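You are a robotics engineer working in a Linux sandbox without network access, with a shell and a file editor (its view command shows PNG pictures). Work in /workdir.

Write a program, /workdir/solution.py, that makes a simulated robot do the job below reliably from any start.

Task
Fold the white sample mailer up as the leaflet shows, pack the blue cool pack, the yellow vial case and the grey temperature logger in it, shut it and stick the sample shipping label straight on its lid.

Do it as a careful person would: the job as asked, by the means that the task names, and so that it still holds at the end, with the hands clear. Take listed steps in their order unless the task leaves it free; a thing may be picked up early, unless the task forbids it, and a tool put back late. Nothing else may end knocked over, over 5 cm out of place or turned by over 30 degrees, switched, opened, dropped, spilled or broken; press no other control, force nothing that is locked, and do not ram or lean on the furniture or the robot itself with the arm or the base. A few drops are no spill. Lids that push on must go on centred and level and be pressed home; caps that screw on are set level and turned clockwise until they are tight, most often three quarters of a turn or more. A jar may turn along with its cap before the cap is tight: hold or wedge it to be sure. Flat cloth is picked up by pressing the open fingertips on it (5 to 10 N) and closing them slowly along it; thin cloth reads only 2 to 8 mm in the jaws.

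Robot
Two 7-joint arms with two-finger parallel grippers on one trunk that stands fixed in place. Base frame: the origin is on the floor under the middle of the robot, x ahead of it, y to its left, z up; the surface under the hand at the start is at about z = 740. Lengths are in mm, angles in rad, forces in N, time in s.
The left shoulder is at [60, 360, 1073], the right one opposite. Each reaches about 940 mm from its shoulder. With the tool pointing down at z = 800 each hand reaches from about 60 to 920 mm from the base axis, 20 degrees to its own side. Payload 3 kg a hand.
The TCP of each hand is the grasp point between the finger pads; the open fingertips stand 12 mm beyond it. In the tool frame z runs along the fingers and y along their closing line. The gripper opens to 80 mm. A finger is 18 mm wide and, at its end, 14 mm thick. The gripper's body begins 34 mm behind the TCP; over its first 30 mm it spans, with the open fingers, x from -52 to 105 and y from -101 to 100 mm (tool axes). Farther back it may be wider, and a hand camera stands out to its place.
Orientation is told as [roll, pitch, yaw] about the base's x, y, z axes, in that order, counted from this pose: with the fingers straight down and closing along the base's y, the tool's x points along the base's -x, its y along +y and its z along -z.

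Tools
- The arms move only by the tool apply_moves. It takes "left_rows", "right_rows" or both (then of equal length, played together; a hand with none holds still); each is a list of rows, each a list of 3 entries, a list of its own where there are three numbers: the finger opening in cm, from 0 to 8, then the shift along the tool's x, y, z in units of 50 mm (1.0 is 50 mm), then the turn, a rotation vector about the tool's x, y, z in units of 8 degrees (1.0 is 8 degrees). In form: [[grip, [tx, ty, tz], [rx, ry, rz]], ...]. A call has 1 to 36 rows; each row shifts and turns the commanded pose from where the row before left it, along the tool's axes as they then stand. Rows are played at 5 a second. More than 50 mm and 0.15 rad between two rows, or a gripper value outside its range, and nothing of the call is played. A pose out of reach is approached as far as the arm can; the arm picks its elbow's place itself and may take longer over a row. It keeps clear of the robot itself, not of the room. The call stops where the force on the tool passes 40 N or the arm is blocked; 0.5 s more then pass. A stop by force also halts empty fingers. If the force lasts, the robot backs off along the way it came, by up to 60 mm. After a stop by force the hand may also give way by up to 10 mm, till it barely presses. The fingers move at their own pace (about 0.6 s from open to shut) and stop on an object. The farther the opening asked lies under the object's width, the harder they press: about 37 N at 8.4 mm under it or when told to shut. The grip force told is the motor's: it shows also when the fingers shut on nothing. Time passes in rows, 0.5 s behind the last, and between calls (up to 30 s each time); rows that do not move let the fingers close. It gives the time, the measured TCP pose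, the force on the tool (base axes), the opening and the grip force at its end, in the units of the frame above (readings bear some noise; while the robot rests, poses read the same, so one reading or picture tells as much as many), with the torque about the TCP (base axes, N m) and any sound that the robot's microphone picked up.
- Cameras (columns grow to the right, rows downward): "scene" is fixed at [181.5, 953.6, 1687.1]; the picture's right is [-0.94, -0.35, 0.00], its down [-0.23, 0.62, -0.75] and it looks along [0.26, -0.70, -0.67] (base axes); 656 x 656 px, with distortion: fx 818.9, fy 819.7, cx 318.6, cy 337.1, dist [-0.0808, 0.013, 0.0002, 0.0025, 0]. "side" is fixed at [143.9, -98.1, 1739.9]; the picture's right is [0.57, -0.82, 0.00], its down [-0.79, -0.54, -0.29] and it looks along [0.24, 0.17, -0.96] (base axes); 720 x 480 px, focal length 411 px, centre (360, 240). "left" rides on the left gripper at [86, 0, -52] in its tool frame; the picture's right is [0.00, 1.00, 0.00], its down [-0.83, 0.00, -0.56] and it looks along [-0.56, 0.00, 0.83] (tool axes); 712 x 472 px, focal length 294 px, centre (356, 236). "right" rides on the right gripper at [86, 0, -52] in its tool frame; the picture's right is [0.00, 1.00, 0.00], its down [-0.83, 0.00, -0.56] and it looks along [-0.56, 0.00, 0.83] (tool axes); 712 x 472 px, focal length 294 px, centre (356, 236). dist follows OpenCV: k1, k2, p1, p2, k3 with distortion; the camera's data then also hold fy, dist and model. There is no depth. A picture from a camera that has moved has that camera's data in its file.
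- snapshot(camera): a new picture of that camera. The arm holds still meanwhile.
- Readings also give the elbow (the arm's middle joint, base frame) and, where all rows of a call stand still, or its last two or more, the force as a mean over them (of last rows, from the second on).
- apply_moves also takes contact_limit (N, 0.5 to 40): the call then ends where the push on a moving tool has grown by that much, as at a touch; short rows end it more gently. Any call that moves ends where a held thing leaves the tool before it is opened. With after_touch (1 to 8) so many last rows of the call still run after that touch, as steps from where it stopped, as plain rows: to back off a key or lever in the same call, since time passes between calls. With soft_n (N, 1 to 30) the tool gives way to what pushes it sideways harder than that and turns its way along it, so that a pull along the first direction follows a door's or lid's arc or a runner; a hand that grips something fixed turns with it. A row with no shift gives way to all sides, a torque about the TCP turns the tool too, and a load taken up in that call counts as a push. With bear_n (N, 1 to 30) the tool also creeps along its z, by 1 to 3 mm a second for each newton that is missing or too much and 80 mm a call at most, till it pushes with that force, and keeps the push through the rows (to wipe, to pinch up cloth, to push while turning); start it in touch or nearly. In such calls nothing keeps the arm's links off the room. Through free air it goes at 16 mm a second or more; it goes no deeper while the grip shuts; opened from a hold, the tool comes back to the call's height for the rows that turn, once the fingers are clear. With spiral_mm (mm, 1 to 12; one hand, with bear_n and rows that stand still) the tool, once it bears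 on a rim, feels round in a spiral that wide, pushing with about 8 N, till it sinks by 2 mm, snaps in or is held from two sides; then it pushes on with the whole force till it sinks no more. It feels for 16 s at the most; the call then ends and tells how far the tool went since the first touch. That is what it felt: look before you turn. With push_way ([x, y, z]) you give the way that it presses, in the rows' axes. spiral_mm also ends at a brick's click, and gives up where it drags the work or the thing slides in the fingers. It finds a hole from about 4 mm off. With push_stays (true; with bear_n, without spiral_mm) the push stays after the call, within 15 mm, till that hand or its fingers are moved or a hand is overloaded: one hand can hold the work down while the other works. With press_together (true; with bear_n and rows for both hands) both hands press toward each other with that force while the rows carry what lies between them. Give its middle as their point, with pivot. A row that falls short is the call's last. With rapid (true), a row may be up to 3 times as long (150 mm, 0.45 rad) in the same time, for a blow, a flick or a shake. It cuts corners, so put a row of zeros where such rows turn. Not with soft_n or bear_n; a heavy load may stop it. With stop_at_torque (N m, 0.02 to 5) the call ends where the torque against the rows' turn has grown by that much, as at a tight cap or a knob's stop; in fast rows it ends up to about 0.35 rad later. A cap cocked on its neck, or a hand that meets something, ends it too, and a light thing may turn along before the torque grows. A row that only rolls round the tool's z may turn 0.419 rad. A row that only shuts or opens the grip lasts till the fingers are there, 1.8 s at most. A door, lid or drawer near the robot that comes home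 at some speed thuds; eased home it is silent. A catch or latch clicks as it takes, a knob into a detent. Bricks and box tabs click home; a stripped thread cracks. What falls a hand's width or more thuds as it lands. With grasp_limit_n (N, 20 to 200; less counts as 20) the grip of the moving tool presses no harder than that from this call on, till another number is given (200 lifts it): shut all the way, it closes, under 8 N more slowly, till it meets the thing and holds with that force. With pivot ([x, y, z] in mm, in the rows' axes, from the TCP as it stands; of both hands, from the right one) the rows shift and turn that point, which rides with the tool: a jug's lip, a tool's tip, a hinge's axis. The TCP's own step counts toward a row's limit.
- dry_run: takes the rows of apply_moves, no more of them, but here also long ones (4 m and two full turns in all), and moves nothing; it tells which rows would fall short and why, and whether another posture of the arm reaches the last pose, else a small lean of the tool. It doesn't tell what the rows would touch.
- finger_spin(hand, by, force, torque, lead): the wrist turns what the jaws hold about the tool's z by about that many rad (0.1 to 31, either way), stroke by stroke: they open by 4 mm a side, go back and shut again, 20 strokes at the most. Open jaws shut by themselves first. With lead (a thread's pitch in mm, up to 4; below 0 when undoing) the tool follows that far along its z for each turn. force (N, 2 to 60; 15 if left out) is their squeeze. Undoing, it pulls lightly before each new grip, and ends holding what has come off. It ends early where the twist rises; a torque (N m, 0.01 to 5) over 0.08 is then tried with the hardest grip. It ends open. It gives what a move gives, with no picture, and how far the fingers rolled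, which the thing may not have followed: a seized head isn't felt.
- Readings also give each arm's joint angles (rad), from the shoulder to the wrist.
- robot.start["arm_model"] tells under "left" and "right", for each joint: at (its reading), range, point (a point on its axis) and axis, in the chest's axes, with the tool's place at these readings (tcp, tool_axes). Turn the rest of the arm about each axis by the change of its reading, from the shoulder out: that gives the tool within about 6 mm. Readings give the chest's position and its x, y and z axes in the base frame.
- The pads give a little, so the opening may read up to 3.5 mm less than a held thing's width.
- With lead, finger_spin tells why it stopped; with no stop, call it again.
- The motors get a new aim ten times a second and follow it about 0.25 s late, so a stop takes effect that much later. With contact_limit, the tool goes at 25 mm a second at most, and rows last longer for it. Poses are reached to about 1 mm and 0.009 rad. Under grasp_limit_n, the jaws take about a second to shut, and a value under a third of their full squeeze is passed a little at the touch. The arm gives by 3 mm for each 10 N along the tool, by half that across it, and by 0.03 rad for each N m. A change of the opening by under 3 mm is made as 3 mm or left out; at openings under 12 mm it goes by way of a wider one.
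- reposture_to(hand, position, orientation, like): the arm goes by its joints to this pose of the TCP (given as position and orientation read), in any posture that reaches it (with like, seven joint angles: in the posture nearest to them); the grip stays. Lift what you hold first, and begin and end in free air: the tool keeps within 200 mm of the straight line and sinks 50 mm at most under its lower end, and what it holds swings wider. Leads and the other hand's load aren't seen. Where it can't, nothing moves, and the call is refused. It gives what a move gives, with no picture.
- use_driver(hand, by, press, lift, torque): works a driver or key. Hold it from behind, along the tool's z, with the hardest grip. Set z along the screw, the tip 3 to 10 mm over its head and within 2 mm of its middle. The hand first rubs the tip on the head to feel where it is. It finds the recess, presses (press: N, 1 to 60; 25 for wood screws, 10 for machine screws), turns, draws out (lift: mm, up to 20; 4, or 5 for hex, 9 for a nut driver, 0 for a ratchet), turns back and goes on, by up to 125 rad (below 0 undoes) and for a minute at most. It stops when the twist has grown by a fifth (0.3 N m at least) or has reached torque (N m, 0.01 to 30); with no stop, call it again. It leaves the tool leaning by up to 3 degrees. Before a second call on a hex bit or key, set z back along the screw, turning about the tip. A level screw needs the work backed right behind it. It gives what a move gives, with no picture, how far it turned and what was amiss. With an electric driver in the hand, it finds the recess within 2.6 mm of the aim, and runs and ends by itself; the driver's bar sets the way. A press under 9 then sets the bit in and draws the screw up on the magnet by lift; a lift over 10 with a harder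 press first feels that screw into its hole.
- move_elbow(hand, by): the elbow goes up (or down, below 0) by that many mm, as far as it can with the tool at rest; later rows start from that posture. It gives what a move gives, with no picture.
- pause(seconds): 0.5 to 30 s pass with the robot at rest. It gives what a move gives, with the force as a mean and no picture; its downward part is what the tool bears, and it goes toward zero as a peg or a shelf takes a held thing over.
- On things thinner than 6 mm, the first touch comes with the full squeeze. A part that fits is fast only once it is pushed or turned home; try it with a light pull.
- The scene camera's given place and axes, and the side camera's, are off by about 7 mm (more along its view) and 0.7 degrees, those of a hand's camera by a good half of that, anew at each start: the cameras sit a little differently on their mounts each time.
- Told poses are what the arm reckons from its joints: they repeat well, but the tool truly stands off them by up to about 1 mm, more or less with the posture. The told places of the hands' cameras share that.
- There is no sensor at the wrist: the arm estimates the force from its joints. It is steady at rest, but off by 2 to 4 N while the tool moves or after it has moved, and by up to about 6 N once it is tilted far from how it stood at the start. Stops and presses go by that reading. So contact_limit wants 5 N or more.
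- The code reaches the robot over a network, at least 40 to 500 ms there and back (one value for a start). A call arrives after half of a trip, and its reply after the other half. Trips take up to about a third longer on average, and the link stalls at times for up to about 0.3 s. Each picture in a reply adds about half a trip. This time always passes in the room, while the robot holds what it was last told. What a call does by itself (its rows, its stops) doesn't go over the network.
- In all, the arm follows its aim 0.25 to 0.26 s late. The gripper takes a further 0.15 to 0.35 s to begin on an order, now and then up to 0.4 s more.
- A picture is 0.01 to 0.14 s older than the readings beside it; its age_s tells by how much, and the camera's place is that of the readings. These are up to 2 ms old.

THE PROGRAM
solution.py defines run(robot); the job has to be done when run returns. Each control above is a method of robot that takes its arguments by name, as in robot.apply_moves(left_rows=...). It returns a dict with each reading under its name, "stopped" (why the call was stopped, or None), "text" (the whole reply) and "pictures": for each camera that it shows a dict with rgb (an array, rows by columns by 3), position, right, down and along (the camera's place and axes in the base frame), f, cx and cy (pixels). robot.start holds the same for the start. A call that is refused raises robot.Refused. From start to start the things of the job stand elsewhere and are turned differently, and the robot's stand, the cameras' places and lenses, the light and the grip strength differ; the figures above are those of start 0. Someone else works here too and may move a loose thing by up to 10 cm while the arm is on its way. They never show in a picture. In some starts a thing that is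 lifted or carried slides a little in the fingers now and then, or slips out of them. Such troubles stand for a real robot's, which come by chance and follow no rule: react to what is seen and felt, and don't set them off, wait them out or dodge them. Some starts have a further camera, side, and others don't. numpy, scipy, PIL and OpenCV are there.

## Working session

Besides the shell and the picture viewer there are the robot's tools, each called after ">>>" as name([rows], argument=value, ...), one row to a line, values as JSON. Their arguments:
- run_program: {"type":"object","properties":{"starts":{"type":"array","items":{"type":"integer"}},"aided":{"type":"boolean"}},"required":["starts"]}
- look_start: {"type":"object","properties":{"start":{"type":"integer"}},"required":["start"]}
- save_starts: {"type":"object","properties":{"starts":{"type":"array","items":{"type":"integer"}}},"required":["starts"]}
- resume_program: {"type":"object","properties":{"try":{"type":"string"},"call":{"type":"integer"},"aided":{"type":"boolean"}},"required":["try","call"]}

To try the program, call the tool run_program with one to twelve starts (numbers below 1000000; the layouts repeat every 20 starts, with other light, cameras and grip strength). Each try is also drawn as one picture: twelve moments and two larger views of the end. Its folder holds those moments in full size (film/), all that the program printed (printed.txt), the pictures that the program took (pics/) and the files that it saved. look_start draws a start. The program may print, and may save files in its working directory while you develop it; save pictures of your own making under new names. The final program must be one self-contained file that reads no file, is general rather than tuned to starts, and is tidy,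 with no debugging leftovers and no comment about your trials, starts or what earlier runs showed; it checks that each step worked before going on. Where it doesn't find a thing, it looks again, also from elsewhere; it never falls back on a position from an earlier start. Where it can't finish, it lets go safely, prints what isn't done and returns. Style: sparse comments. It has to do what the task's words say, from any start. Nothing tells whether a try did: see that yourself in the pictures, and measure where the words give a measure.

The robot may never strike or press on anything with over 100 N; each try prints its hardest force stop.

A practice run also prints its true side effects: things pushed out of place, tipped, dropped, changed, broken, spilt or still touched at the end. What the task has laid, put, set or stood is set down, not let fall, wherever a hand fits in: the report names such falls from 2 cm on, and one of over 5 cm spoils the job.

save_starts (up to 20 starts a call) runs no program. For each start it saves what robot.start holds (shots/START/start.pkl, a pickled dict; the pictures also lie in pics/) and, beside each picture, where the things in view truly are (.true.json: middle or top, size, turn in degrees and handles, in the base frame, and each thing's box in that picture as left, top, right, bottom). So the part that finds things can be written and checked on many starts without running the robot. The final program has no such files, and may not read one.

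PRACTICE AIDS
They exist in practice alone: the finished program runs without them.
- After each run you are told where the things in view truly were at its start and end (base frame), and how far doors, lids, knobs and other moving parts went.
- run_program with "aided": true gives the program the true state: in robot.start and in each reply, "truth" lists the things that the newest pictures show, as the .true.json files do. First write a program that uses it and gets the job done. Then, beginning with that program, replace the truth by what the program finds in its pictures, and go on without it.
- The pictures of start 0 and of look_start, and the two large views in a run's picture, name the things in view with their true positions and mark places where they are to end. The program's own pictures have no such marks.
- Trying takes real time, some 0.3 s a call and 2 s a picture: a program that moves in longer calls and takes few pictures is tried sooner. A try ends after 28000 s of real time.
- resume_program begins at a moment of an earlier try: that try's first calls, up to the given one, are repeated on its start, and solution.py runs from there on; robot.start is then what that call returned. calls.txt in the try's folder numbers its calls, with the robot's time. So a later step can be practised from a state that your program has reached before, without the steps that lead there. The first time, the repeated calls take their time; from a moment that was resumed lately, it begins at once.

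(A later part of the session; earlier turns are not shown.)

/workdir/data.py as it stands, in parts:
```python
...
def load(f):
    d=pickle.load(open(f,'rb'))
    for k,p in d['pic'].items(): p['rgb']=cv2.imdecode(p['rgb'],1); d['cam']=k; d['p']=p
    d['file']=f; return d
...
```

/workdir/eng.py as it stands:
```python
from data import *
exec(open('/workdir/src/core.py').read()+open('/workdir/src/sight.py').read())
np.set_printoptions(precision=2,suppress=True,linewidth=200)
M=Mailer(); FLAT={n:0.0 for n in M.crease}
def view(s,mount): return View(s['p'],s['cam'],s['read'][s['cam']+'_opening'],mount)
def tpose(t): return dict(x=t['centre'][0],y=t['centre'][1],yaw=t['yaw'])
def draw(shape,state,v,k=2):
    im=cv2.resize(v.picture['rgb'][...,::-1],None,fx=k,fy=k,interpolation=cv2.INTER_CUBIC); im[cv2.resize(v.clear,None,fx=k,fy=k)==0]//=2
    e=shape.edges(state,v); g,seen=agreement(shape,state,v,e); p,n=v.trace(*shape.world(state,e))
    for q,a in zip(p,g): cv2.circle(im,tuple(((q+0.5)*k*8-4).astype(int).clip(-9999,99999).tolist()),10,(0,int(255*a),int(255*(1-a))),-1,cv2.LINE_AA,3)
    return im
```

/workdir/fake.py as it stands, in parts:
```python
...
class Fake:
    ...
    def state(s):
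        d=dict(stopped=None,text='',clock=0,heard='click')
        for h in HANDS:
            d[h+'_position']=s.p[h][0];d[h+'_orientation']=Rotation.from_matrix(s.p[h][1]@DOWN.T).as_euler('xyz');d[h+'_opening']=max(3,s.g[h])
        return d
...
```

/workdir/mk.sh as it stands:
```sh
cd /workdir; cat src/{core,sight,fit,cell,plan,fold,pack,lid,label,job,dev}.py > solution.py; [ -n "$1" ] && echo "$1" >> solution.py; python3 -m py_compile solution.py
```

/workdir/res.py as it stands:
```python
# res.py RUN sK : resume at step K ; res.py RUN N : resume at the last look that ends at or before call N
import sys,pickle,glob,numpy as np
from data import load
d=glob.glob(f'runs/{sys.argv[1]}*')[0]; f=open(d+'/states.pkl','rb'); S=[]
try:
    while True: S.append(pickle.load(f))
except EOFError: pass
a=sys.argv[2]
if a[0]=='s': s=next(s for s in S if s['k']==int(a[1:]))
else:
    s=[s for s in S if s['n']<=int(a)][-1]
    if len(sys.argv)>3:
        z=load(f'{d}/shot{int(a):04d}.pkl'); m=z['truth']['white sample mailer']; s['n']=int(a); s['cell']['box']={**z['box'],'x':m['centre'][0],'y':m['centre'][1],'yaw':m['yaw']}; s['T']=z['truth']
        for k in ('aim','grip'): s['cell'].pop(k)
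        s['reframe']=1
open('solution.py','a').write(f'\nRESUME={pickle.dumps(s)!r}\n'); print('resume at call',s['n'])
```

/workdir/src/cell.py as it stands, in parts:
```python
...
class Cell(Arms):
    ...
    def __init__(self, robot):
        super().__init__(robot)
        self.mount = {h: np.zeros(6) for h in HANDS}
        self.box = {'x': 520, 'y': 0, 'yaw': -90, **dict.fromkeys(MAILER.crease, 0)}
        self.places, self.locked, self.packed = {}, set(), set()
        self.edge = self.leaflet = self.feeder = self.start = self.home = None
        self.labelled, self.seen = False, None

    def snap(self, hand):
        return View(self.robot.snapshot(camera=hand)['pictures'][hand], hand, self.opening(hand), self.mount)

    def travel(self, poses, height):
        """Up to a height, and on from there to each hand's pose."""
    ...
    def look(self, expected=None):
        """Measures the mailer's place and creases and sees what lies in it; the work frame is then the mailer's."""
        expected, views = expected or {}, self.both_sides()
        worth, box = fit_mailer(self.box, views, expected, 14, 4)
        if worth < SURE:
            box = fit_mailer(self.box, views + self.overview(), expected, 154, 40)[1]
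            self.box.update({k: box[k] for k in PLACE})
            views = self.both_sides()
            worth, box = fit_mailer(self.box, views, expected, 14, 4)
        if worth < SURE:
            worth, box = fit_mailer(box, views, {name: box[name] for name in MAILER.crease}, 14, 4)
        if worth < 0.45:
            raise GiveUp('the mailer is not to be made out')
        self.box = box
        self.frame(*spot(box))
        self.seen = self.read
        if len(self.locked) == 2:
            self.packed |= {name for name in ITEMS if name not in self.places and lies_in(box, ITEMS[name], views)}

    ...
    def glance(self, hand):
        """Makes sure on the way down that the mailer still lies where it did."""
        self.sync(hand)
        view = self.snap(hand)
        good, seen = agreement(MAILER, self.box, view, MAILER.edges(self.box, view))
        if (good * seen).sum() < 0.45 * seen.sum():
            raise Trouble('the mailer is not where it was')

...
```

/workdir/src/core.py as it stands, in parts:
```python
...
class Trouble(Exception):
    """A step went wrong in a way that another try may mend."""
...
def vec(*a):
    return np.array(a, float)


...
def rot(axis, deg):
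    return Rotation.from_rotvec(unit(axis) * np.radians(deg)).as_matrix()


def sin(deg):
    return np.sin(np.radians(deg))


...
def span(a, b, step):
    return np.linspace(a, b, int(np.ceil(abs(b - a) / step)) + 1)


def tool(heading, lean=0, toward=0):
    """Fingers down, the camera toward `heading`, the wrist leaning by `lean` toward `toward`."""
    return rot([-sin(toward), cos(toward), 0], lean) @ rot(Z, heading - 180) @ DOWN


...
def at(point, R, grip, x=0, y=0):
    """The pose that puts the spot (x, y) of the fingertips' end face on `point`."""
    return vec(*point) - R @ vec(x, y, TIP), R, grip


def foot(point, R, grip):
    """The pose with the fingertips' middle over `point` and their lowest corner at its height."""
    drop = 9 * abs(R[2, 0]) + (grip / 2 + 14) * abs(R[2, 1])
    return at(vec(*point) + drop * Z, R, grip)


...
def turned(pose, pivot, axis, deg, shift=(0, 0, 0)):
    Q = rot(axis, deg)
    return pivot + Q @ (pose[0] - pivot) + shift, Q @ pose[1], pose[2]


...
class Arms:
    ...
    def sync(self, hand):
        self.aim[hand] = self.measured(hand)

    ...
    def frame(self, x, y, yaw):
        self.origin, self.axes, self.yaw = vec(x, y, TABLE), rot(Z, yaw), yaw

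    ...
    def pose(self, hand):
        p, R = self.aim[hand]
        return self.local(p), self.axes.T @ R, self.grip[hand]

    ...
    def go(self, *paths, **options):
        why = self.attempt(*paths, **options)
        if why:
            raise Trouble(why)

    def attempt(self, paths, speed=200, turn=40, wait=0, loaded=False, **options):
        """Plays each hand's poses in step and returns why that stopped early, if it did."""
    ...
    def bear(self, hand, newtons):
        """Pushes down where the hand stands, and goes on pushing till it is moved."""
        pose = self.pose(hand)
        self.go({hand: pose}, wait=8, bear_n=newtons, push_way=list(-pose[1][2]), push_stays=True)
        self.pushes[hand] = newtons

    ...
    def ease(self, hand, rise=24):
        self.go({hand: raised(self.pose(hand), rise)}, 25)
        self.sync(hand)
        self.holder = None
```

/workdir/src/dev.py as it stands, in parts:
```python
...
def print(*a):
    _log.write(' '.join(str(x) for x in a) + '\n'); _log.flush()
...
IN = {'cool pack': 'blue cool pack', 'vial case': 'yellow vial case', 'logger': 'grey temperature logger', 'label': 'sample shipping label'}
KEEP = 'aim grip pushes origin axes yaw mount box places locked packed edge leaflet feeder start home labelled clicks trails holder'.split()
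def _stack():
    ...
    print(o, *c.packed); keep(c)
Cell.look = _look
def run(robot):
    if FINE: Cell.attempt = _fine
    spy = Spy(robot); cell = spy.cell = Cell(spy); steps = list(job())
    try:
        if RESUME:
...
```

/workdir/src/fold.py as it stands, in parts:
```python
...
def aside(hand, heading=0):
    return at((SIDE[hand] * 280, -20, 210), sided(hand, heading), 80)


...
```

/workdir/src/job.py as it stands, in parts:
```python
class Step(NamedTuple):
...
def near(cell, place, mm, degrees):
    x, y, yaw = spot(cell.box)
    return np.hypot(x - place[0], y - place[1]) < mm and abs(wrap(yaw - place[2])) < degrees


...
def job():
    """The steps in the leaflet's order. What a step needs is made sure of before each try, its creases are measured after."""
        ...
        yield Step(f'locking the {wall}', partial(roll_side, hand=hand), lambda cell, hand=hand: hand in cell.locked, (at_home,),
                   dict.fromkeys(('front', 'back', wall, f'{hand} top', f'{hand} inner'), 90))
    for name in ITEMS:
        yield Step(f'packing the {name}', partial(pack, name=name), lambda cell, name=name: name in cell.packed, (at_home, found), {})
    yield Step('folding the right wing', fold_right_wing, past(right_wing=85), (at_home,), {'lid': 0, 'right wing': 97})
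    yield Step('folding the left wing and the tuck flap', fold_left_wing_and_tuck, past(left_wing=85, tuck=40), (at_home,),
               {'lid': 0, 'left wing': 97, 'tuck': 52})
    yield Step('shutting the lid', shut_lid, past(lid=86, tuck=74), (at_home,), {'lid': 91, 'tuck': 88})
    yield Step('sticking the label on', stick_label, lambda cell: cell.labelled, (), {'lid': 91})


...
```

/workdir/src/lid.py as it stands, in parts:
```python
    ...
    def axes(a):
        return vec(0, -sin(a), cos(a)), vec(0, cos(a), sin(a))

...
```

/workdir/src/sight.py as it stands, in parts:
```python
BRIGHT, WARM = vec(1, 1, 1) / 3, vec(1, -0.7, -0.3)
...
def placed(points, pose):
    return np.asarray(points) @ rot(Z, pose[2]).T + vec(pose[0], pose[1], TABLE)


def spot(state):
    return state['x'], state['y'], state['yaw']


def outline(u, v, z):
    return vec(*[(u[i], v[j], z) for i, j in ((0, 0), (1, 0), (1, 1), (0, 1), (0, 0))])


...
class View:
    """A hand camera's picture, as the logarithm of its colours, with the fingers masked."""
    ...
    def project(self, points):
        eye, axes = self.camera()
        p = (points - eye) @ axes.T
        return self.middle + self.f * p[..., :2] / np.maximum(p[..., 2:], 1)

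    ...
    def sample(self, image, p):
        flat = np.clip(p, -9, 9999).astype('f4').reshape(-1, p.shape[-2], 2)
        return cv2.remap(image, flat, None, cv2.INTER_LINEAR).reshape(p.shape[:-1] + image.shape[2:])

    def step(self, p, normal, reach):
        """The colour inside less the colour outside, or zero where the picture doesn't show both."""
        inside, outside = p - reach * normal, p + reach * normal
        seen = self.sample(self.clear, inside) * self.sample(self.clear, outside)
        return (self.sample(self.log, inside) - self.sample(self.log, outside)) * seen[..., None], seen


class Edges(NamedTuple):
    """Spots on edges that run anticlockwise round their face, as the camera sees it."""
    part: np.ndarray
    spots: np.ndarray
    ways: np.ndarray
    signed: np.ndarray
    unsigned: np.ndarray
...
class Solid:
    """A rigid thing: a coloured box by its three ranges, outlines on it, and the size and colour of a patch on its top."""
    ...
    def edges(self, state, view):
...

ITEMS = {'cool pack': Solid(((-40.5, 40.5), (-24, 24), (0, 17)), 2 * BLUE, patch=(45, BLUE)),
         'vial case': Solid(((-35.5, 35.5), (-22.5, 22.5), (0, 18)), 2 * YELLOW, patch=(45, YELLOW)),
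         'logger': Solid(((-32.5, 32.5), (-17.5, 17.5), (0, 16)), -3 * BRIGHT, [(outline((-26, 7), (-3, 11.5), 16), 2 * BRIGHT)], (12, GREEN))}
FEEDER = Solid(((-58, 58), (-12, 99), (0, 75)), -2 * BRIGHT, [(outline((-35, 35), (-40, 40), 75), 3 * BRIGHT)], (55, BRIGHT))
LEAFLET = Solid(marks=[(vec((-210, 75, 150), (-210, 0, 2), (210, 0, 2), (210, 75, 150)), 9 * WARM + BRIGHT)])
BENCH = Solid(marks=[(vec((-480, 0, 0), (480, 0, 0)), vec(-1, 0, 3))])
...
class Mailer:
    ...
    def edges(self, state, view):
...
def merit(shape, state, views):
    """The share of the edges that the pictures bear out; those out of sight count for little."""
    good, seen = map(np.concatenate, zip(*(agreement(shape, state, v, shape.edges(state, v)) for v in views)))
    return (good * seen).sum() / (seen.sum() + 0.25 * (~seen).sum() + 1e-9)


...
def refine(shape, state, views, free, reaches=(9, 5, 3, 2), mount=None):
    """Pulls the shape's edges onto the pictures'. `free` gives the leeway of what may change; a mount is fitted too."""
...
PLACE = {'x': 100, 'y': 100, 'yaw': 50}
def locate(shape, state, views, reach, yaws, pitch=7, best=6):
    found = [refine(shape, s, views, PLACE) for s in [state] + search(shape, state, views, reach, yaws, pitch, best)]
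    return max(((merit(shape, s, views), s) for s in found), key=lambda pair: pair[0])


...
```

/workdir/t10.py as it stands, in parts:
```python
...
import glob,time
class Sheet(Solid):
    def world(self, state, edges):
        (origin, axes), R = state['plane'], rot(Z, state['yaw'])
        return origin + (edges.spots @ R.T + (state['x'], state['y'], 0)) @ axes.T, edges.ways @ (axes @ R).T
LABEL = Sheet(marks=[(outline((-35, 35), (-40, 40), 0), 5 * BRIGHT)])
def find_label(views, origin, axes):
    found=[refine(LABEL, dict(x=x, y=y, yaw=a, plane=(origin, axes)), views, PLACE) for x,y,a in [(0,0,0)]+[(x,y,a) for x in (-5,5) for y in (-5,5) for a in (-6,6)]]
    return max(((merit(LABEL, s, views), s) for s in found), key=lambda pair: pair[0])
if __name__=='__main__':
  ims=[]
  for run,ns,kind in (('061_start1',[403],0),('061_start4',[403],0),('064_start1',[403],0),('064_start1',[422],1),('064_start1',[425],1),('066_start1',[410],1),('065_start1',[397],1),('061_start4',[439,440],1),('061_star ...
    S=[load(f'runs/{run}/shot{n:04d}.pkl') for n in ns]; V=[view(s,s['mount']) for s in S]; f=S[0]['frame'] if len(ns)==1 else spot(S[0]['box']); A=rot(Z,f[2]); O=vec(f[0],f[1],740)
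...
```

```bash
cd /workdir; cp -r src old/src_066; cat > src/label.py <<'E'


LABEL_U, LID_TOP, LID_SLOPE = 20, 59.5, 2.5
SLANT, SAG, HANGING = tool(0, 58, -90), rot(X, -37), vec(0, 32.4, -24)


def label_pose(u, v, z, grip=0):
    return at((u, v, z), SLANT, grip)


def printed_on(place, u, z, views):
    """Whether the label's print shows at both ends of the place where it should lie."""
    ends = [np.stack(np.meshgrid(np.arange(u - 28, u + 28), np.arange(v - 12, v + 12), [z]), -1)[:, :, 0] for v in (-23, 26)]
    return any(min(view.ink(placed(end, place)) for end in ends) > 0.04 for view in views)


def peel_label(cell):
    """Pinches the label's free end and draws it off the feeder, if it is still there."""
    cell.travel({'left': aside('left', -90)}, 200)
    cell.frame(*spot(cell.feeder))
    cell.travel({'right': at((0, -20, 190), tool(-90), 80)}, 200)
    cell.sync('right')
    view = cell.snap('right')
    cell.feeder = locate(FEEDER, cell.feeder, [view], (105, 105), range(-30, 31, 6))[1]
    cell.frame(*spot(cell.feeder))
    cell.go({'right': at((0, -70, 210), tool(0), 30)})
    if printed_on(spot(cell.feeder), 0, 75, [view]):
        cell.go({'right': [label_pose(0, -70, 130, 30), label_pose(0, -55, 95, 30)]})
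        cell.sync('right')
        cell.go({'right': label_pose(0, -27, 79, 30)}, 40)
        cell.go({'right': label_pose(0, -27, 83)}, wait=4, grasp_limit_n=25)
        cell.go({'right': [label_pose(0, -40, 90), label_pose(0, -86, 125), label_pose(0, -95, 150)]}, 40)


def inspect_label(cell):
    """Shows the label to the left camera; gives a function that corrects a pose for how it hangs in the fingers."""
    shown = label_pose(160, -22, 135)
    cell.frame(*spot(cell.box))
    cell.go({'right': shown, 'left': at((60, 10, 235), tool(180), 80)}, 100)
    views, plane = [cell.snap('left')], (placed(shown[0] + HANGING, spot(cell.box)), cell.axes @ SAG)
    found = [refine(LABEL, dict(x=x, y=y, yaw=yaw, plane=plane), views, PLACE) for x in (0, -8, 8) for y in (0, -8, 8) for yaw in (0, -10, 10)]
    best = max(found, key=lambda state: merit(LABEL, state, views))
    if merit(LABEL, best, views) < 0.6:
        raise Trouble('the label is not in the hand')
    off, turn = SAG @ vec(best['x'], best['y'], 0), best['yaw'] * (abs(best['yaw']) > 2.5)
    return lambda pose: turned(pose, pose[0] + HANGING + off, SAG[:, 2], -turn, -off)


def lay_label(cell):
    """Lays the label's far end on the lid and pins it there, so that the glue lets go of the finger."""
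    def laying(v, z, grip=0):
        return corrected(label_pose(LABEL_U, v, LID_TOP + z, grip))

    def pinning(u, v, z):
        return foot((u, v, z), tool(-30, 55, 150), 0)

    peel_label(cell)
    corrected = inspect_label(cell)
    cell.go({'left': [at((-120, 10, 235), tool(180), 0), pinning(-150, 20, 150)]}, 120)
    cell.glance('left')
    for pin in (18, 12, 22):
        cell.go({'right': laying(-22, 80)}, 120, wait=3)
        cell.go({'right': [laying(*p) for p in ((-19, 46), (-20, 39), (-23, 29), (-25, 21), (-26, 16))]}, 30)
        cell.go({'left': [pinning(-30, pin, 90), pinning(LABEL_U, pin, 72)]}, 100)
        cell.go({'left': pinning(LABEL_U, pin, LID_TOP + 1)}, 12)
        cell.bear('left', 12)
        cell.go({'right': laying(-26, 19, 12)}, wait=3)
        cell.attempt({'right': [laying(v, z, 12) for v, z in ((-32, 20), (-42, 20), (-62, 23))]}, 12)
        cell.ease('left')
        cell.go({'left': pinning(-70, 20, 130)}, 100)
        if printed_on(spot(cell.box), LABEL_U, LID_TOP, [cell.snap('left')]):
            break
        cell.go({'right': laying(-62, 60)}, 60)
    cell.go({'right': [laying(-80, 60, 12), at((200, -40, 200), tool(0), 12)]}, 100)


def press_label(cell):
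    """Dabs the label down from its far end to its near one, along the middle and then along both sides."""
    def dab(v, z):
        return at((LABEL_U, v, LID_TOP + v * sin(LID_SLOPE) + z), tool(-90, LID_SLOPE, -90), grip)

    cell.travel({'left': aside('left', -90)}, 200)
    for grip in (0, 38):
        cell.go({'right': dab(32, 15)}, 120, wait=3)
        for v in span(32, -32, 10):
            cell.go({'right': [dab(v, 4), dab(v, -5)]}, 15, wait=2)
            cell.go({'right': dab(v, 4)}, 30)
    cell.pressed = spot(cell.box)
E
python3 - <<'E'
import re
def sub(f,a,b):
    s=open(f).read(); assert s.count(a)==1,(f,a,s.count(a)); open(f,'w').write(s.replace(a,b))
sub('src/sight.py','''        return (self.sample(self.log, inside) - self.sample(self.log, outside)) * seen[..., None], seen
''','''        return (self.sample(self.log, inside) - self.sample(self.log, outside)) * seen[..., None], seen

    def ink(self, grid):
        """The share of a grid of spots, a millimetre apart, that shows fine dark print."""
        p = self.project(grid)
        dark = cv2.morphologyEx(self.sample(self.log, p) @ BRIGHT, cv2.MORPH_BLACKHAT, np.ones((7, 7))) > 0.15
        seen = self.sample(self.clear, p)
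        return (dark * seen).sum() / (seen.sum() + 50)
''')
sub('src/sight.py','''

ITEMS = {''','''

class Sheet(Solid):
    """A flat thing whose place is told in a slanting plane."""

    def world(self, state, edges):
        (origin, axes), R = state['plane'], rot(Z, state['yaw'])
        return origin + (edges.spots @ R.T + (state['x'], state['y'], 0)) @ axes.T, edges.ways @ (axes @ R).T


ITEMS = {''')
sub('src/sight.py','LEAFLET = Solid(','LABEL = Sheet(marks=[(outline((-35, 35), (-40, 40), 0), 5 * BRIGHT)])\nLEAFLET = Solid(')
sub('src/cell.py',"self.labelled, self.seen = False, None","self.labelled, self.pressed, self.seen = False, None, None")
sub('src/cell.py',"""        if len(self.locked) == 2:
""","""        if box['lid'] > 80:
            self.labelled = printed_on(spot(box), LABEL_U, LID_TOP, views)
        elif len(self.locked) == 2:
""")
sub('src/job.py',"""    yield Step('sticking the label on', stick_label, lambda cell: cell.labelled, (), {'lid': 91})
""","""    yield Step('laying the label on the lid', lay_label, lambda cell: cell.labelled, (), {'lid': 91})
    yield Step('pressing the label down', press_label, lambda cell: cell.labelled and cell.pressed and near(cell, cell.pressed, 8, 5), (), {'lid': 91})
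""")
sub('src/dev.py',"labelled clicks","labelled pressed clicks")
sub('src/dev.py',"Cell.look = _look\n","""Cell.look = _look
def _ink(v, g, ink=View.ink):
    r = ink(v, g); print(f'  ink {r:.2f}'); return r
View.ink = _ink
""")
E
bash mk.sh; python3 res.py 061_start1 s16
```

```text
resume at call 394
```

>>> resume_program(try="061_start1", call=394, aided=true)

```text
start 1: the program ran to its end; ended at 1237 s after 70 calls; force stops 0; side effects: none; picture: runs/067_start1/film.png
truly, at the start (base frame, mm): white sample mailer middle [587.0, -76.0, 741.0], turned -67.0 degrees; blue cool pack middle [766.0, 316.0, 748.0], turned -46.0 degrees; white sample mailer inside top [591.0, -74.0, 743.0], turned -67.0 degrees; yellow vial case middle [710.0, 187.0, 749.0], turned -67.0 degrees; grey temperature logger middle [625.0, -384.0, 748.0], turned 77.0 degrees; sample shipping label middle [793.0, -368.0, 815.0], turned -89.0 degrees; white sample mailer right front ear middle [554.0, -214.0, 741.0], turned to -0.0 degrees (shut 90.0, open 0.0); white sample mailer front wall middle [508.0, -109.0, 741.0], turned to 0.0 degrees (shut 90.0, open 0.0); white sample mailer right outer wall middle [634.0, -189.0, 741.0], turned to -0.0 degrees (shut 90.0, open 0.0); white sample mailer right wall top middle [647.0, -219.0, 741.0], turned to 0.0 degrees (shut 90.0, open 0.0); white sample mailer right inner wall middle [659.0, -248.0, 741.0], turned to 0.0 degrees (shut 90.0, open 0.0); white sample mailer left lid wing middle [705.0, 85.0, 741.0], turned to 0.0 degrees (shut 90.0, open 0.0); white sample mailer left back ear middle [621.0, 63.0, 741.0], turned to 0.0 degrees (shut 90.0, open 0.0); white sample mailer left inner wall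 middle [515.0, 96.0, 741.0], turned to 0.0 degrees (shut 90.0, open 0.0); white sample mailer left wall top middle [527.0, 67.0, 741.0], turned to 0.0 degrees (shut 90.0, open 0.0); white sample mailer left outer wall middle [540.0, 37.0, 741.0], turned to -0.0 degrees (shut 90.0, open 0.0)
truly, at the end (base frame, mm): sample shipping label middle [545.0, -31.0, 799.0], turned -88.0 degrees; white sample mailer left wall top middle [545.0, 81.0, 799.0], turned to 93.8 degrees (shut 90.0, open 0.0); white sample mailer right wall top middle [549.0, -99.0, 800.0], turned to 90.0 degrees (shut 90.0, open 0.0); white sample mailer left lid wing middle [546.0, 69.0, 776.0], turned to 101.0 degrees (shut 90.0, open 0.0); white sample mailer left outer wall middle [545.0, 85.0, 771.0], turned to 89.5 degrees (shut 90.0, open 0.0); white sample mailer right lid wing middle [550.0, -89.0, 776.0], turned to 94.8 degrees (shut 90.0, open 0.0); white sample mailer right outer wall middle [549.0, -102.0, 771.0], turned to 89.5 degrees (shut 90.0, open 0.0); white sample mailer left inner wall middle [546.0, 78.0, 771.0], turned to 85.5 degrees (shut 90.0, open 0.0); white sample mailer right inner wall middle [549.0, -95.0, 771.0], turned to 89.3 degrees (shut 90.0, open 0.0); white sample mailer lid middle [548.0, -9.0, 797.0], turned to 91.5 degrees (shut 90.0, open 0.0); white sample mailer front wall middle [491.0, -10.0, 770.0], turned to 89.4 degrees (shut 90.0, open 0.0); white sample mailer tuck flap middle [494.0, -10.0, 769.0], turned to 88.0 degrees (shut 90.0, open 0.0); white sample mailer back wall middle [603.0, -7.0, 771.0], turned to 90.9 degrees (shut 90.0, open 0.0); label feeder middle [836.0, -368.0, 777.0], turned -89.0 degrees
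truly, parts that move: white sample mailer right front ear turns from 90 (shut) to 0 (open) degrees: -0 at the start, -0 to -0 on the way, -0 at the end; white sample mailer front wall turns from 90 (shut) to 0 (open) degrees: 0 at the start, 0 to 89.4 on the way, 89.4 at the end; white sample mailer right outer wall turns from 90 (shut) to 0 (open) degrees: -0 at the start, -0 to 89.5 on the way, 89.5 at the end; white sample mailer right wall top turns from 90 (shut) to 0 (open) degrees: 0 at the start, 0 to 90 on the way, 90 at the end; white sample mailer right inner wall turns from 90 (shut) to 0 (open) degrees: 0 at the start, 0 to 89.3 on the way, 89.3 at the end; white sample mailer left lid wing turns from 90 (shut) to 0 (open) degrees: 0 at the start, 0 to 101.1 on the way, 101 at the end; white sample mailer left back ear turns from 90 (shut) to 0 (open) degrees: 0 at the start, 0 to 0 on the way, 0 at the end; white sample mailer left inner wall turns from 90 (shut) to 0 (open) degrees: 0 at the start, 0 to 85.5 on the way, 85.5 at the end
DONE
```

```bash
cd /workdir; d=$(ls -d runs/067*); sed 's/e\[[^]]*\]//g; s/| box.*LAB/LAB/; s/ bw=.*//; s/ [a-z]*=[0-9]*//g; s/  */ /g' $d/log.txt | cut -c1-170
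```

```text
STEP 16 laying the label on the lid call 394
[395 peel_label:1387] l[-280.8 -19.8 222.7] F[1 1 0] g80 LAB[360.4 237.6 75. ] y-0 t0 z[74. 76.]
[396 peel_label:1389] r[ 0. -20.3 200.3] F[ 0 -1 0] g80 LAB[-0.8 -2.1 75. ] y0 t0 z[74. 76.]
[398 peel_label:1394] r[ -0.3 -70.2 221.7] F[ 1 -1 0] g29 LAB[-2. -1.7 75. ] y0 t0 z[74. 76.]
 ink 0.34
 ink 0.26
[399 peel_label:1396] Jr5:0.11 r[ 0.1 -65. 101. ] F[-1 0 1] g29 LAB[-2. -1.7 75. ] y0 t0 z[74. 76.]
[400 peel_label:1398] Jr5:0.11 r[ 0.6 -37.1 85.5] F[0 0 1] g29 LAB[-2. -1.7 75. ] y0 t0 z[74. 76.]
[401 peel_label:1399] r[ 0.1 -37.1 89.7] F[-1 0 1] g0 LAB[-2. 0.3 82. ] y0 t0 z[75. 90.]
[402 peel_label:1400] r[ 0.2 -104.9 156.9] F[0 1 1] g0 LAB[ -1.1 -72.7 133. ] y0 t37 z[110. 157.]
[403 inspect_label:1407] l[ 59.1 10.8 248. ] F[0 1 1] g80 r[159.9 -31.6 142.8] F[-1 -1 -1] g0 LAB[158.3 -0.3 119. ] y1 t38 z[ 95. 143.]
[405 lay_label:1427] l[-158.8 25.2 164.6] F[-2 3 0] g0 LAB[158.3 -0.3 119. ] y1 t38 z[ 95. 143.]
[407 lay_label:1430] r[ 20.2 -31. 146.3] F[ 0 -1 2] g0 LAB[ 18.3 0.2 122. ] y1 t37 z[ 98. 146.]
[408 lay_label:1431] r[ 20.3 -35.4 83. ] F[0 1 1] g0 LAB[18.3 1.2 72. ] y1 t14 z[60. 83.]
[409 lay_label:1432] l[11.5 22.2 86.9] F[-1 4 1] g0 LAB[18.3 1.2 72. ] y1 t14 z[60. 83.]
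[410 lay_label:1433] l[11. 23.1 76.8] F[-1 4 4] g0 LAB[18.3 1.2 72. ] y1 t16 z[60. 83.]
[411 bear:269] l[11.2 23.3 75.3] F[ 0 1 11] g0 LAB[18.3 1.2 71. ] y1 t20 z[59. 83.]
[412 lay_label:1435] l[11.2 23.2 75.3] F[ 1 1 12] g0 r[ 20.3 -35.4 86.3] F[0 0 0] g12 LAB[19.3 -1.8 70. ] y1 t17 z[60. 81.]
[413 lay_label:1436] l[11.2 23.3 75.3] F[ 0 1 12] g0 r[ 20.4 -71.6 90.3] F[1 1 0] g12 LAB[19.2 -3.8 59. ] y1 t2 z[57. 61.]
[414 ease:281] l[10.6 22.5 94.7] F[ 0 4 -2] g0 LAB[18.2 -3.8 59. ] y1 t2 z[57. 61.]
[415 lay_label:1438] l[-78.5 24.7 145.3] F[0 4 0] g0 LAB[18.2 -3.8 59. ] y1 t2 z[57. 61.]
 ink 0.08
 ink 0.14
[417 lay_label:1442] r[200.2 -39.4 214.4] F[-1 -1 0] g12 LAB[18.2 -3.8 59. ] y1 t2 z[57. 61.]
[418 both_sides:713] l[-138.8 -20.8 211.8] F[ 0 1 -1] g80 r[140.1 -20.5 212.8] F[1 0 0] g80 LAB[18.2 -3.8 59. ] y1 t2 z[57. 61.]
[419 both_sides:716] r[330.8 -29.9 333.8] F[-1 -1 0] g80 LAB[18.2 -3.8 59. ] y1 t2 z[57. 61.]
[420 untwist:260] LAB[18.2 -3.8 59. ] y1 t2 z[57. 61.]
[421 both_sides:718] r[138.8 -21.3 211.7] F[0 1 0] g80 LAB[18.2 -3.8 59. ] y1 t2 z[57. 61.]
 ink 0.00
 ink 0.07
 ink 0.15
 ink 0.21
 0.80 [546.4 -13.5 -88.6] err [-3.5 -0.4] -0.4 l:103/91 lw:117/101 rw:76/95 cool pack logger vial case
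 # after cool pack: [-41.4 2.6 12. ] y90 t0 vial case: [47.4 -4.6 12. ] y90 t0 logger: [ 4.5 -2.6 11. ] y90 t0 label: [18.4 -3.9 59. ] y1 t2
STEP 17 pressing the label down call 423
[424 press_label:1450] l[-280. -18.9 221.7] F[0 0 0] g80 LAB[18.4 -3.9 59. ] y1 t2 z[57. 61.]
[425 press_label:1452] Jr1:0.07 r[20.3 32.7 88. ] F[ 1 -1 0] g0 LAB[18.4 -3.9 59. ] y1 t2 z[57. 61.]
[426 press_label:1454] Jr1:0.12 r[20. 32.3 73. ] F[ 3 -4 12] g0 LAB[18.4 -2.9 59. ] y1 t2 z[57. 61.]
[427 press_label:1455] Jr1:0.12 r[20.1 32.2 77. ] F[ 0 -1 1] g0 LAB[18.4 -2.9 59. ] y1 t2 z[57. 61.]
[428 press_label:1454] r[19.7 23.3 72.7] F[ 4 -4 12] g0 LAB[18.4 -2.9 59. ] y1 t2 z[57. 61.]
[429 press_label:1455] r[19.8 23. 76.6] F[ 1 -1 0] g0 LAB[18.4 -2.9 59. ] y1 t2 z[57. 61.]
[430 press_label:1454] r[20. 14.6 72.1] F[ 3 -4 12] g0 LAB[18.4 -2.9 59. ] y1 t2 z[57. 61.]
[431 press_label:1455] r[19.8 14.5 76.5] F[ 0 -2 0] g0 LAB[18.4 -2.9 59. ] y1 t2 z[57. 61.]
[432 press_label:1454] r[19.7 4.8 71.8] F[ 3 -4 13] g0 LAB[18.4 -2.9 59. ] y1 t2 z[57. 61.]
[433 press_label:1455] r[19.7 4.8 76. ] F[ 1 -2 0] g0 LAB[18.4 -2.9 59. ] y1 t2 z[57. 61.]
[434 press_label:1454] r[20. -3.6 71.7] F[ 5 -4 12] g0 LAB[18.4 -2.9 59. ] y1 t2 z[57. 61.]
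[435 press_label:1455] r[19.9 -3.9 75.9] F[ 0 -1 -1] g0 LAB[18.4 -2.9 59. ] y1 t2 z[57. 61.]
[436 press_label:1454] r[ 20. -12.6 70.9] F[ 4 -4 13] g0 LAB[18.4 -2.9 59. ] y1 t2 z[57. 61.]
[437 press_label:1455] r[ 20.1 -12.8 75.6] F[ 1 -1 0] g0 LAB[18.4 -2.9 59. ] y1 t2 z[57. 61.]
[438 press_label:1454] r[ 19.5 -22.4 70.7] F[ 1 -3 11] g0 LAB[18.4 -2.9 59. ] y1 t2 z[57. 61.]
[439 press_label:1455] r[ 20. -22. 75.] F[-1 -1 0] g0 LAB[18.4 -2.9 59. ] y1 t2 z[57. 61.]
[440 press_label:1454] r[ 19.6 -30.8 70.2] F[ 3 -4 10] g0 LAB[18.4 -2.9 59. ] y1 t2 z[57. 61.]
[441 press_label:1455] r[ 19.7 -30.9 74.2] F[ 0 -1 0] g0 LAB[18.4 -2.9 59. ] y1 t2 z[57. 61.]
[442 press_label:1452] r[20.5 32.7 88.7] F[ 1 -1 0] g38 LAB[18.4 -2.9 59. ] y1 t2 z[57. 61.]
[443 press_label:1454] Jr1:0.12 r[19.6 32.8 73.1] F[ 0 -4 10] g38 LAB[18.4 -2.9 59. ] y1 t2 z[57. 61.]
[444 press_label:1455] r[20.1 32.6 76.8] F[ 0 -1 0] g38 LAB[18.4 -2.9 59. ] y1 t2 z[57. 61.]
[445 press_label:1454] r[20.2 23.7 72.5] F[ 3 -3 10] g38 LAB[18.4 -2.9 59. ] y1 t2 z[57. 61.]
[446 press_label:1455] r[19.6 24.1 77.3] F[ 1 -1 0] g38 LAB[18.4 -2.9 59. ] y1 t2 z[57. 61.]
[447 press_label:1454] r[19.9 15.3 72.4] F[ 3 -3 10] g38 LAB[18.4 -2.9 59. ] y1 t2 z[57. 61.]
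[448 press_label:1455] r[20.1 15. 76.2] F[ 1 -1 0] g38 LAB[18.4 -2.9 59. ] y1 t2 z[57. 61.]
[449 press_label:1454] r[20. 6.2 71.9] F[ 2 -3 11] g38 LAB[18.4 -2.9 59. ] y1 t2 z[57. 61.]
[450 press_label:1455] r[20. 6.1 75.9] F[ 0 -1 0] g38 LAB[18.4 -2.9 59. ] y1 t2 z[57. 61.]
[451 press_label:1454] r[19.5 -3.1 71.4] F[ 1 -3 10] g38 LAB[18.4 -2.9 59. ] y1 t2 z[57. 61.]
[452 press_label:1455] r[19.6 -3.2 76.3] F[ 1 -2 0] g38 LAB[18.4 -2.9 59. ] y1 t2 z[57. 61.]
[453 press_label:1454] r[ 19.3 -12.7 71. ] F[ 3 -3 11] g38 LAB[17.4 -2.9 59. ] y1 t2 z[57. 61.]
[454 press_label:1455] r[ 20.4 -12.5 75.5] F[ 0 -1 0] g38 LAB[17.4 -2.9 59. ] y1 t2 z[57. 61.]
[455 press_label:1454] r[ 19. -21.2 70.4] F[ 3 -3 11] g38 LAB[17.5 -1.9 59. ] y1 t2 z[57. 61.]
[456 press_label:1455] r[ 19.3 -21.2 74.9] F[ 0 -1 0] g38 LAB[17.5 -1.9 59. ] y1 t2 z[57. 61.]
[457 press_label:1454] r[ 19.8 -30.9 70.3] F[ 3 -3 11] g38 LAB[17.5 -1.9 59. ] y1 t2 z[57. 61.]
[458 press_label:1455] r[ 19.7 -30.9 74.6] F[ 0 -1 -1] g38 LAB[17.5 -1.9 59. ] y1 t2 z[57. 61.]
[459 both_sides:713] l[-139. -20.4 211.6] F[0 1 0] g80 r[138.6 -19.7 212. ] F[-1 -2 1] g80 LAB[17.5 -1.9 59. ] y1 t2 z[57. 61.]
[460 both_sides:716] r[329.7 -28.3 332.6] F[ 0 -1 1] g80 LAB[17.5 -1.9 59. ] y1 t2 z[57. 61.]
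[461 untwist:260] LAB[17.5 -1.9 59. ] y1 t2 z[57. 61.]
[462 both_sides:718] r[139.1 -21.3 211.4] F[ 0 -2 1] g80 LAB[17.5 -1.9 59. ] y1 t2 z[57. 61.]
 ink 0.00
 ink 0.06
 ink 0.16
 ink 0.21
 0.80 [547.5 -12.1 -88.6] err [-3.1 -0.4] -0.4 l:104/92 lw:117/101 rw:76/95 cool pack logger vial case
 # after cool pack: [-40.1 1.5 12. ] y90 t0 vial case: [48.8 -5.7 12. ] y90 t0 logger: [ 5.8 -3.6 11. ] y90 t0 label: [18.8 -2.9 59. ] y1 t2
DONE
```

```bash
cd /workdir; python3 - <<'E'
from t10 import *
import glob
for f in sorted(glob.glob('runs/067_start1/shot*.pkl')):
    s=load(f); print(f[-8:-4],vec(*s['read']['left_joint angles']),vec(*s['read']['right_joint angles']))
for k in (7,13,19):
  o=[]
  for run,ns in (('067_start1',[416,422,423]),('065_start1',[397]),('061_start4',[439,440,393,394]),('061_start1',[434,435,428,429,393,394])):
    for n in ns:
        s=load(f'runs/{run}/shot{n:04d}.pkl'); v=view(s,s['mount']); f=spot(s['box'])
        for c in (-23,26):
            p=v.project(placed(np.stack(np.meshgrid(np.arange(-8,48.),np.arange(c-12,c+12),[59.5]),-1)[:,:,0],f)); seen=v.sample(v.clear,p)
            o.append(((cv2.morphologyEx(v.sample(v.log,p)@BRIGHT,cv2.MORPH_BLACKHAT,np.ones((k,k)))>0.12)*seen).sum()/(seen.sum()+50))
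  print(k,vec(*o))
E
grep -n "untwist\|Jr1\|Jl1\|Jr3\|Jl3" runs/061_start*/log.txt | cut -c1-90 | awk '{print $1,$3,$4}' | tr '\n' ';' | cut -c1-2500
```

```text
0397 [ 0.66 -0.08 -0.46  2.46 -0.05  0.75  0.27] [ 2.4  -1.   -2.05  1.41 -0.89  1.27  0.4 ]
0404 [ 0.83  0.41 -0.13  1.72  0.07  1.01 -0.87] [ 1.99 -1.13 -1.76  2.69 -2.63  1.24  0.36]
0406 [ 0.43  0.49 -0.32  1.96  1.03  1.41  0.62] [ 1.99 -1.13 -1.76  2.69 -2.63  1.24  0.36]
0416 [ 0.48  0.56 -0.23  1.9   1.1   1.31  0.68] [ 2.54 -1.26 -1.89  2.53 -2.58  1.57  0.52]
0422 [ 0.58  0.02 -0.12  2.46  0.56  0.46 -1.22] [ 1.93 -0.8  -1.61  2.42 -0.91  0.66 -0.29]
0423 [ 0.58  0.02 -0.12  2.46  0.56  0.46 -1.22] [ 1.93 -0.8  -1.61  2.42 -0.91  0.66 -0.29]
0463 [ 0.55  0.02 -0.09  2.46  0.56  0.46 -1.22] [ 1.93 -0.81 -1.61  2.42 -0.92  0.67 -0.29]
0464 [ 0.55  0.02 -0.09  2.46  0.56  0.46 -1.22] [ 1.93 -0.81 -1.61  2.42 -0.92  0.67 -0.29]
7 [0.1  0.2  0.01 0.11 0.2  0.25 0.08 0.   0.18 0.25 0.23 0.31 0.   0.   0.   0.   0.   0.   0.   0.   0.   0.   0.   0.02 0.   0.   0.   0.  ]
13 [0.25 0.22 0.19 0.21 0.38 0.31 0.08 0.   0.37 0.32 0.38 0.36 0.   0.   0.   0.   0.   0.   0.   0.   0.   0.   0.   0.02 0.   0.   0.   0.  ]
19 [0.27 0.22 0.21 0.21 0.4  0.31 0.08 0.   0.45 0.33 0.51 0.37 0.   0.   0.   0.   0.   0.   0.   0.   0.   0.   0.   0.02 0.   0.   0.   0.  ]
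runs/061_start1/log.txt:51:[62 __init__:880] Jr1:0.00;runs/061_start1/log.txt:52:[63 __init__:881] Jr1:-0.00;runs/061_start1/log.txt:57:[68 lift_back:940] l[-100.9;runs/061_start1/log.txt:167:[180 crease_side:1019] Jr1:0.00;runs/061_start1/log.txt:172:[183 back_out:248] Jr1:0.00;runs/061_start1/log.txt:173:[184 retreat:722] Jr1:0.00;runs/061_start1/log.txt:175:[185 retreat:723] Jr1:0.00;runs/061_start1/log.txt:176:[186 retreat:724] Jr1:0.00;runs/061_start1/log.txt:338:[357 fold_left_wing_and_tuck:1285] Jr1:0.09;runs/061_start11/log.txt:60:[73 __init__:880] Jr1:0.00;runs/061_start11/log.txt:61:[74 __init__:881] Jr1:0.01;runs/061_start11/log.txt:72:[85 release:894] Jr1:0.01;
```

```bash
cd /workdir; cat > ed.py <<'E'
def sub(f,a,b):
    f='/workdir/src/'+f+'.py'; s=open(f).read(); assert s.count(a)==1,(f,a,s.count(a)); open(f,'w').write(s.replace(a,b))
E
python3 - <<'E'
from ed import sub
sub('sight','np.ones((7, 7))) > 0.15','np.ones((15, 15))) > 0.12')
sub('label','for end in ends) > 0.04','for end in ends) > 0.07')
sub('core',"""[0:5:2] - (0.2, 0, 0.4)).max() > 1.15""","""- RELAXED)[0:5:2].max() > 1.15""")
sub('core',"""like=list(self.robot.start[hand + '_joint angles']))""","""like=list(RELAXED))""")
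sub('core',"""in a posture like the one it began with.""","""in a relaxed posture.""")
sub('core',"TIP = 12.3\n","TIP = 12.3\nRELAXED = 0.2, 0.0, 0.0, 2.3, 0.4, 0.8, 0.3\n")
sub('core',"""'_joint angles'])- RELAXED)""","""'_joint angles']) - RELAXED)""")
E
grep -n RELAXED src/core.py; bash mk.sh; cat sum.sh summ.py
```

```text
17:RELAXED = 0.2, 0.0, 0.0, 2.3, 0.4, 0.8, 0.3
255:        return np.abs(vec(*self.read[hand + '_joint angles']) - RELAXED)[0:5:2].max() > 1.15
262:                                                like=list(RELAXED))
# usage: sum.sh RUN : one short digest per start
cd /workdir; for d in runs/$1*; do echo "== $d"; python3 - $d/log.txt "$2" <<'PY'
import sys,re
out='';J={}
for l in open(sys.argv[1]):
    l=re.sub(r' +',' ',l.rstrip()).replace('[ ','[').replace(' ]',']')
    if l.startswith('['):
        for m in re.finditer(r'J(\w\d):(-?[\d.]+)',l):
            if float(m[2])<0.04: J.setdefault(re.search(r' (\w+):\d+\]',l)[1][:8]+'.'+m[1],1)
        continue
    if l.startswith('STEP'): out+=f" |{l.split()[1]}:"
    elif l.startswith(' ='): out+=' '+','.join(re.findall(r'[a-z]=(-?\d+)',l))+(' w'+l[3:7] if float(l[3:7])<0.68 else '')+''.join(' '+x for x in re.findall(r'\w+:-?\d+/-?\d+',l) if x[:2] not in('rt','ri','lt','li'))
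    elif l.startswith(' #'): out+='\n'+l[:170]+'\n' if sys.argv[2] else ''
    elif l.startswith('SURVEY'): out+=re.sub(r'(\.\d)\d+',r'\1',l[:l.index('mount')])
    else: out+='\n  '+l.replace(' (the readings are from after the stop); the commanded pose is now the measured one','').replace('the force on the tool passed its limit','force')[:130]+'\n'
print(re.sub(r'\n+','\n',out).rstrip(), *J)
PY
done
import json,glob,pickle
for s in range(20):
    T={}
    for f in glob.glob(f'shots/{s}/pics/*.true.json'):
        for t in json.load(open(f))['things']: T[t['name']]=t
    d=pickle.load(open(f'shots/{s}/start.pkl','rb'))
    print('==',s,d['left_position'],d['right_position'],d['chest position'],list(d['pictures']), d['left_orientation'], d['arm_model']['left']['point'][0])
    for n,t in T.items():
        if 'size' in t: print('  ',n,t.get('centre',t.get('top')),t['size'],t['yaw'],t.get('foot_top_z'))
    if s==0:
        for n,t in T.items():
            if 'size' not in t: print('  ',{k:v for k,v in t.items() if k!='box'})
```

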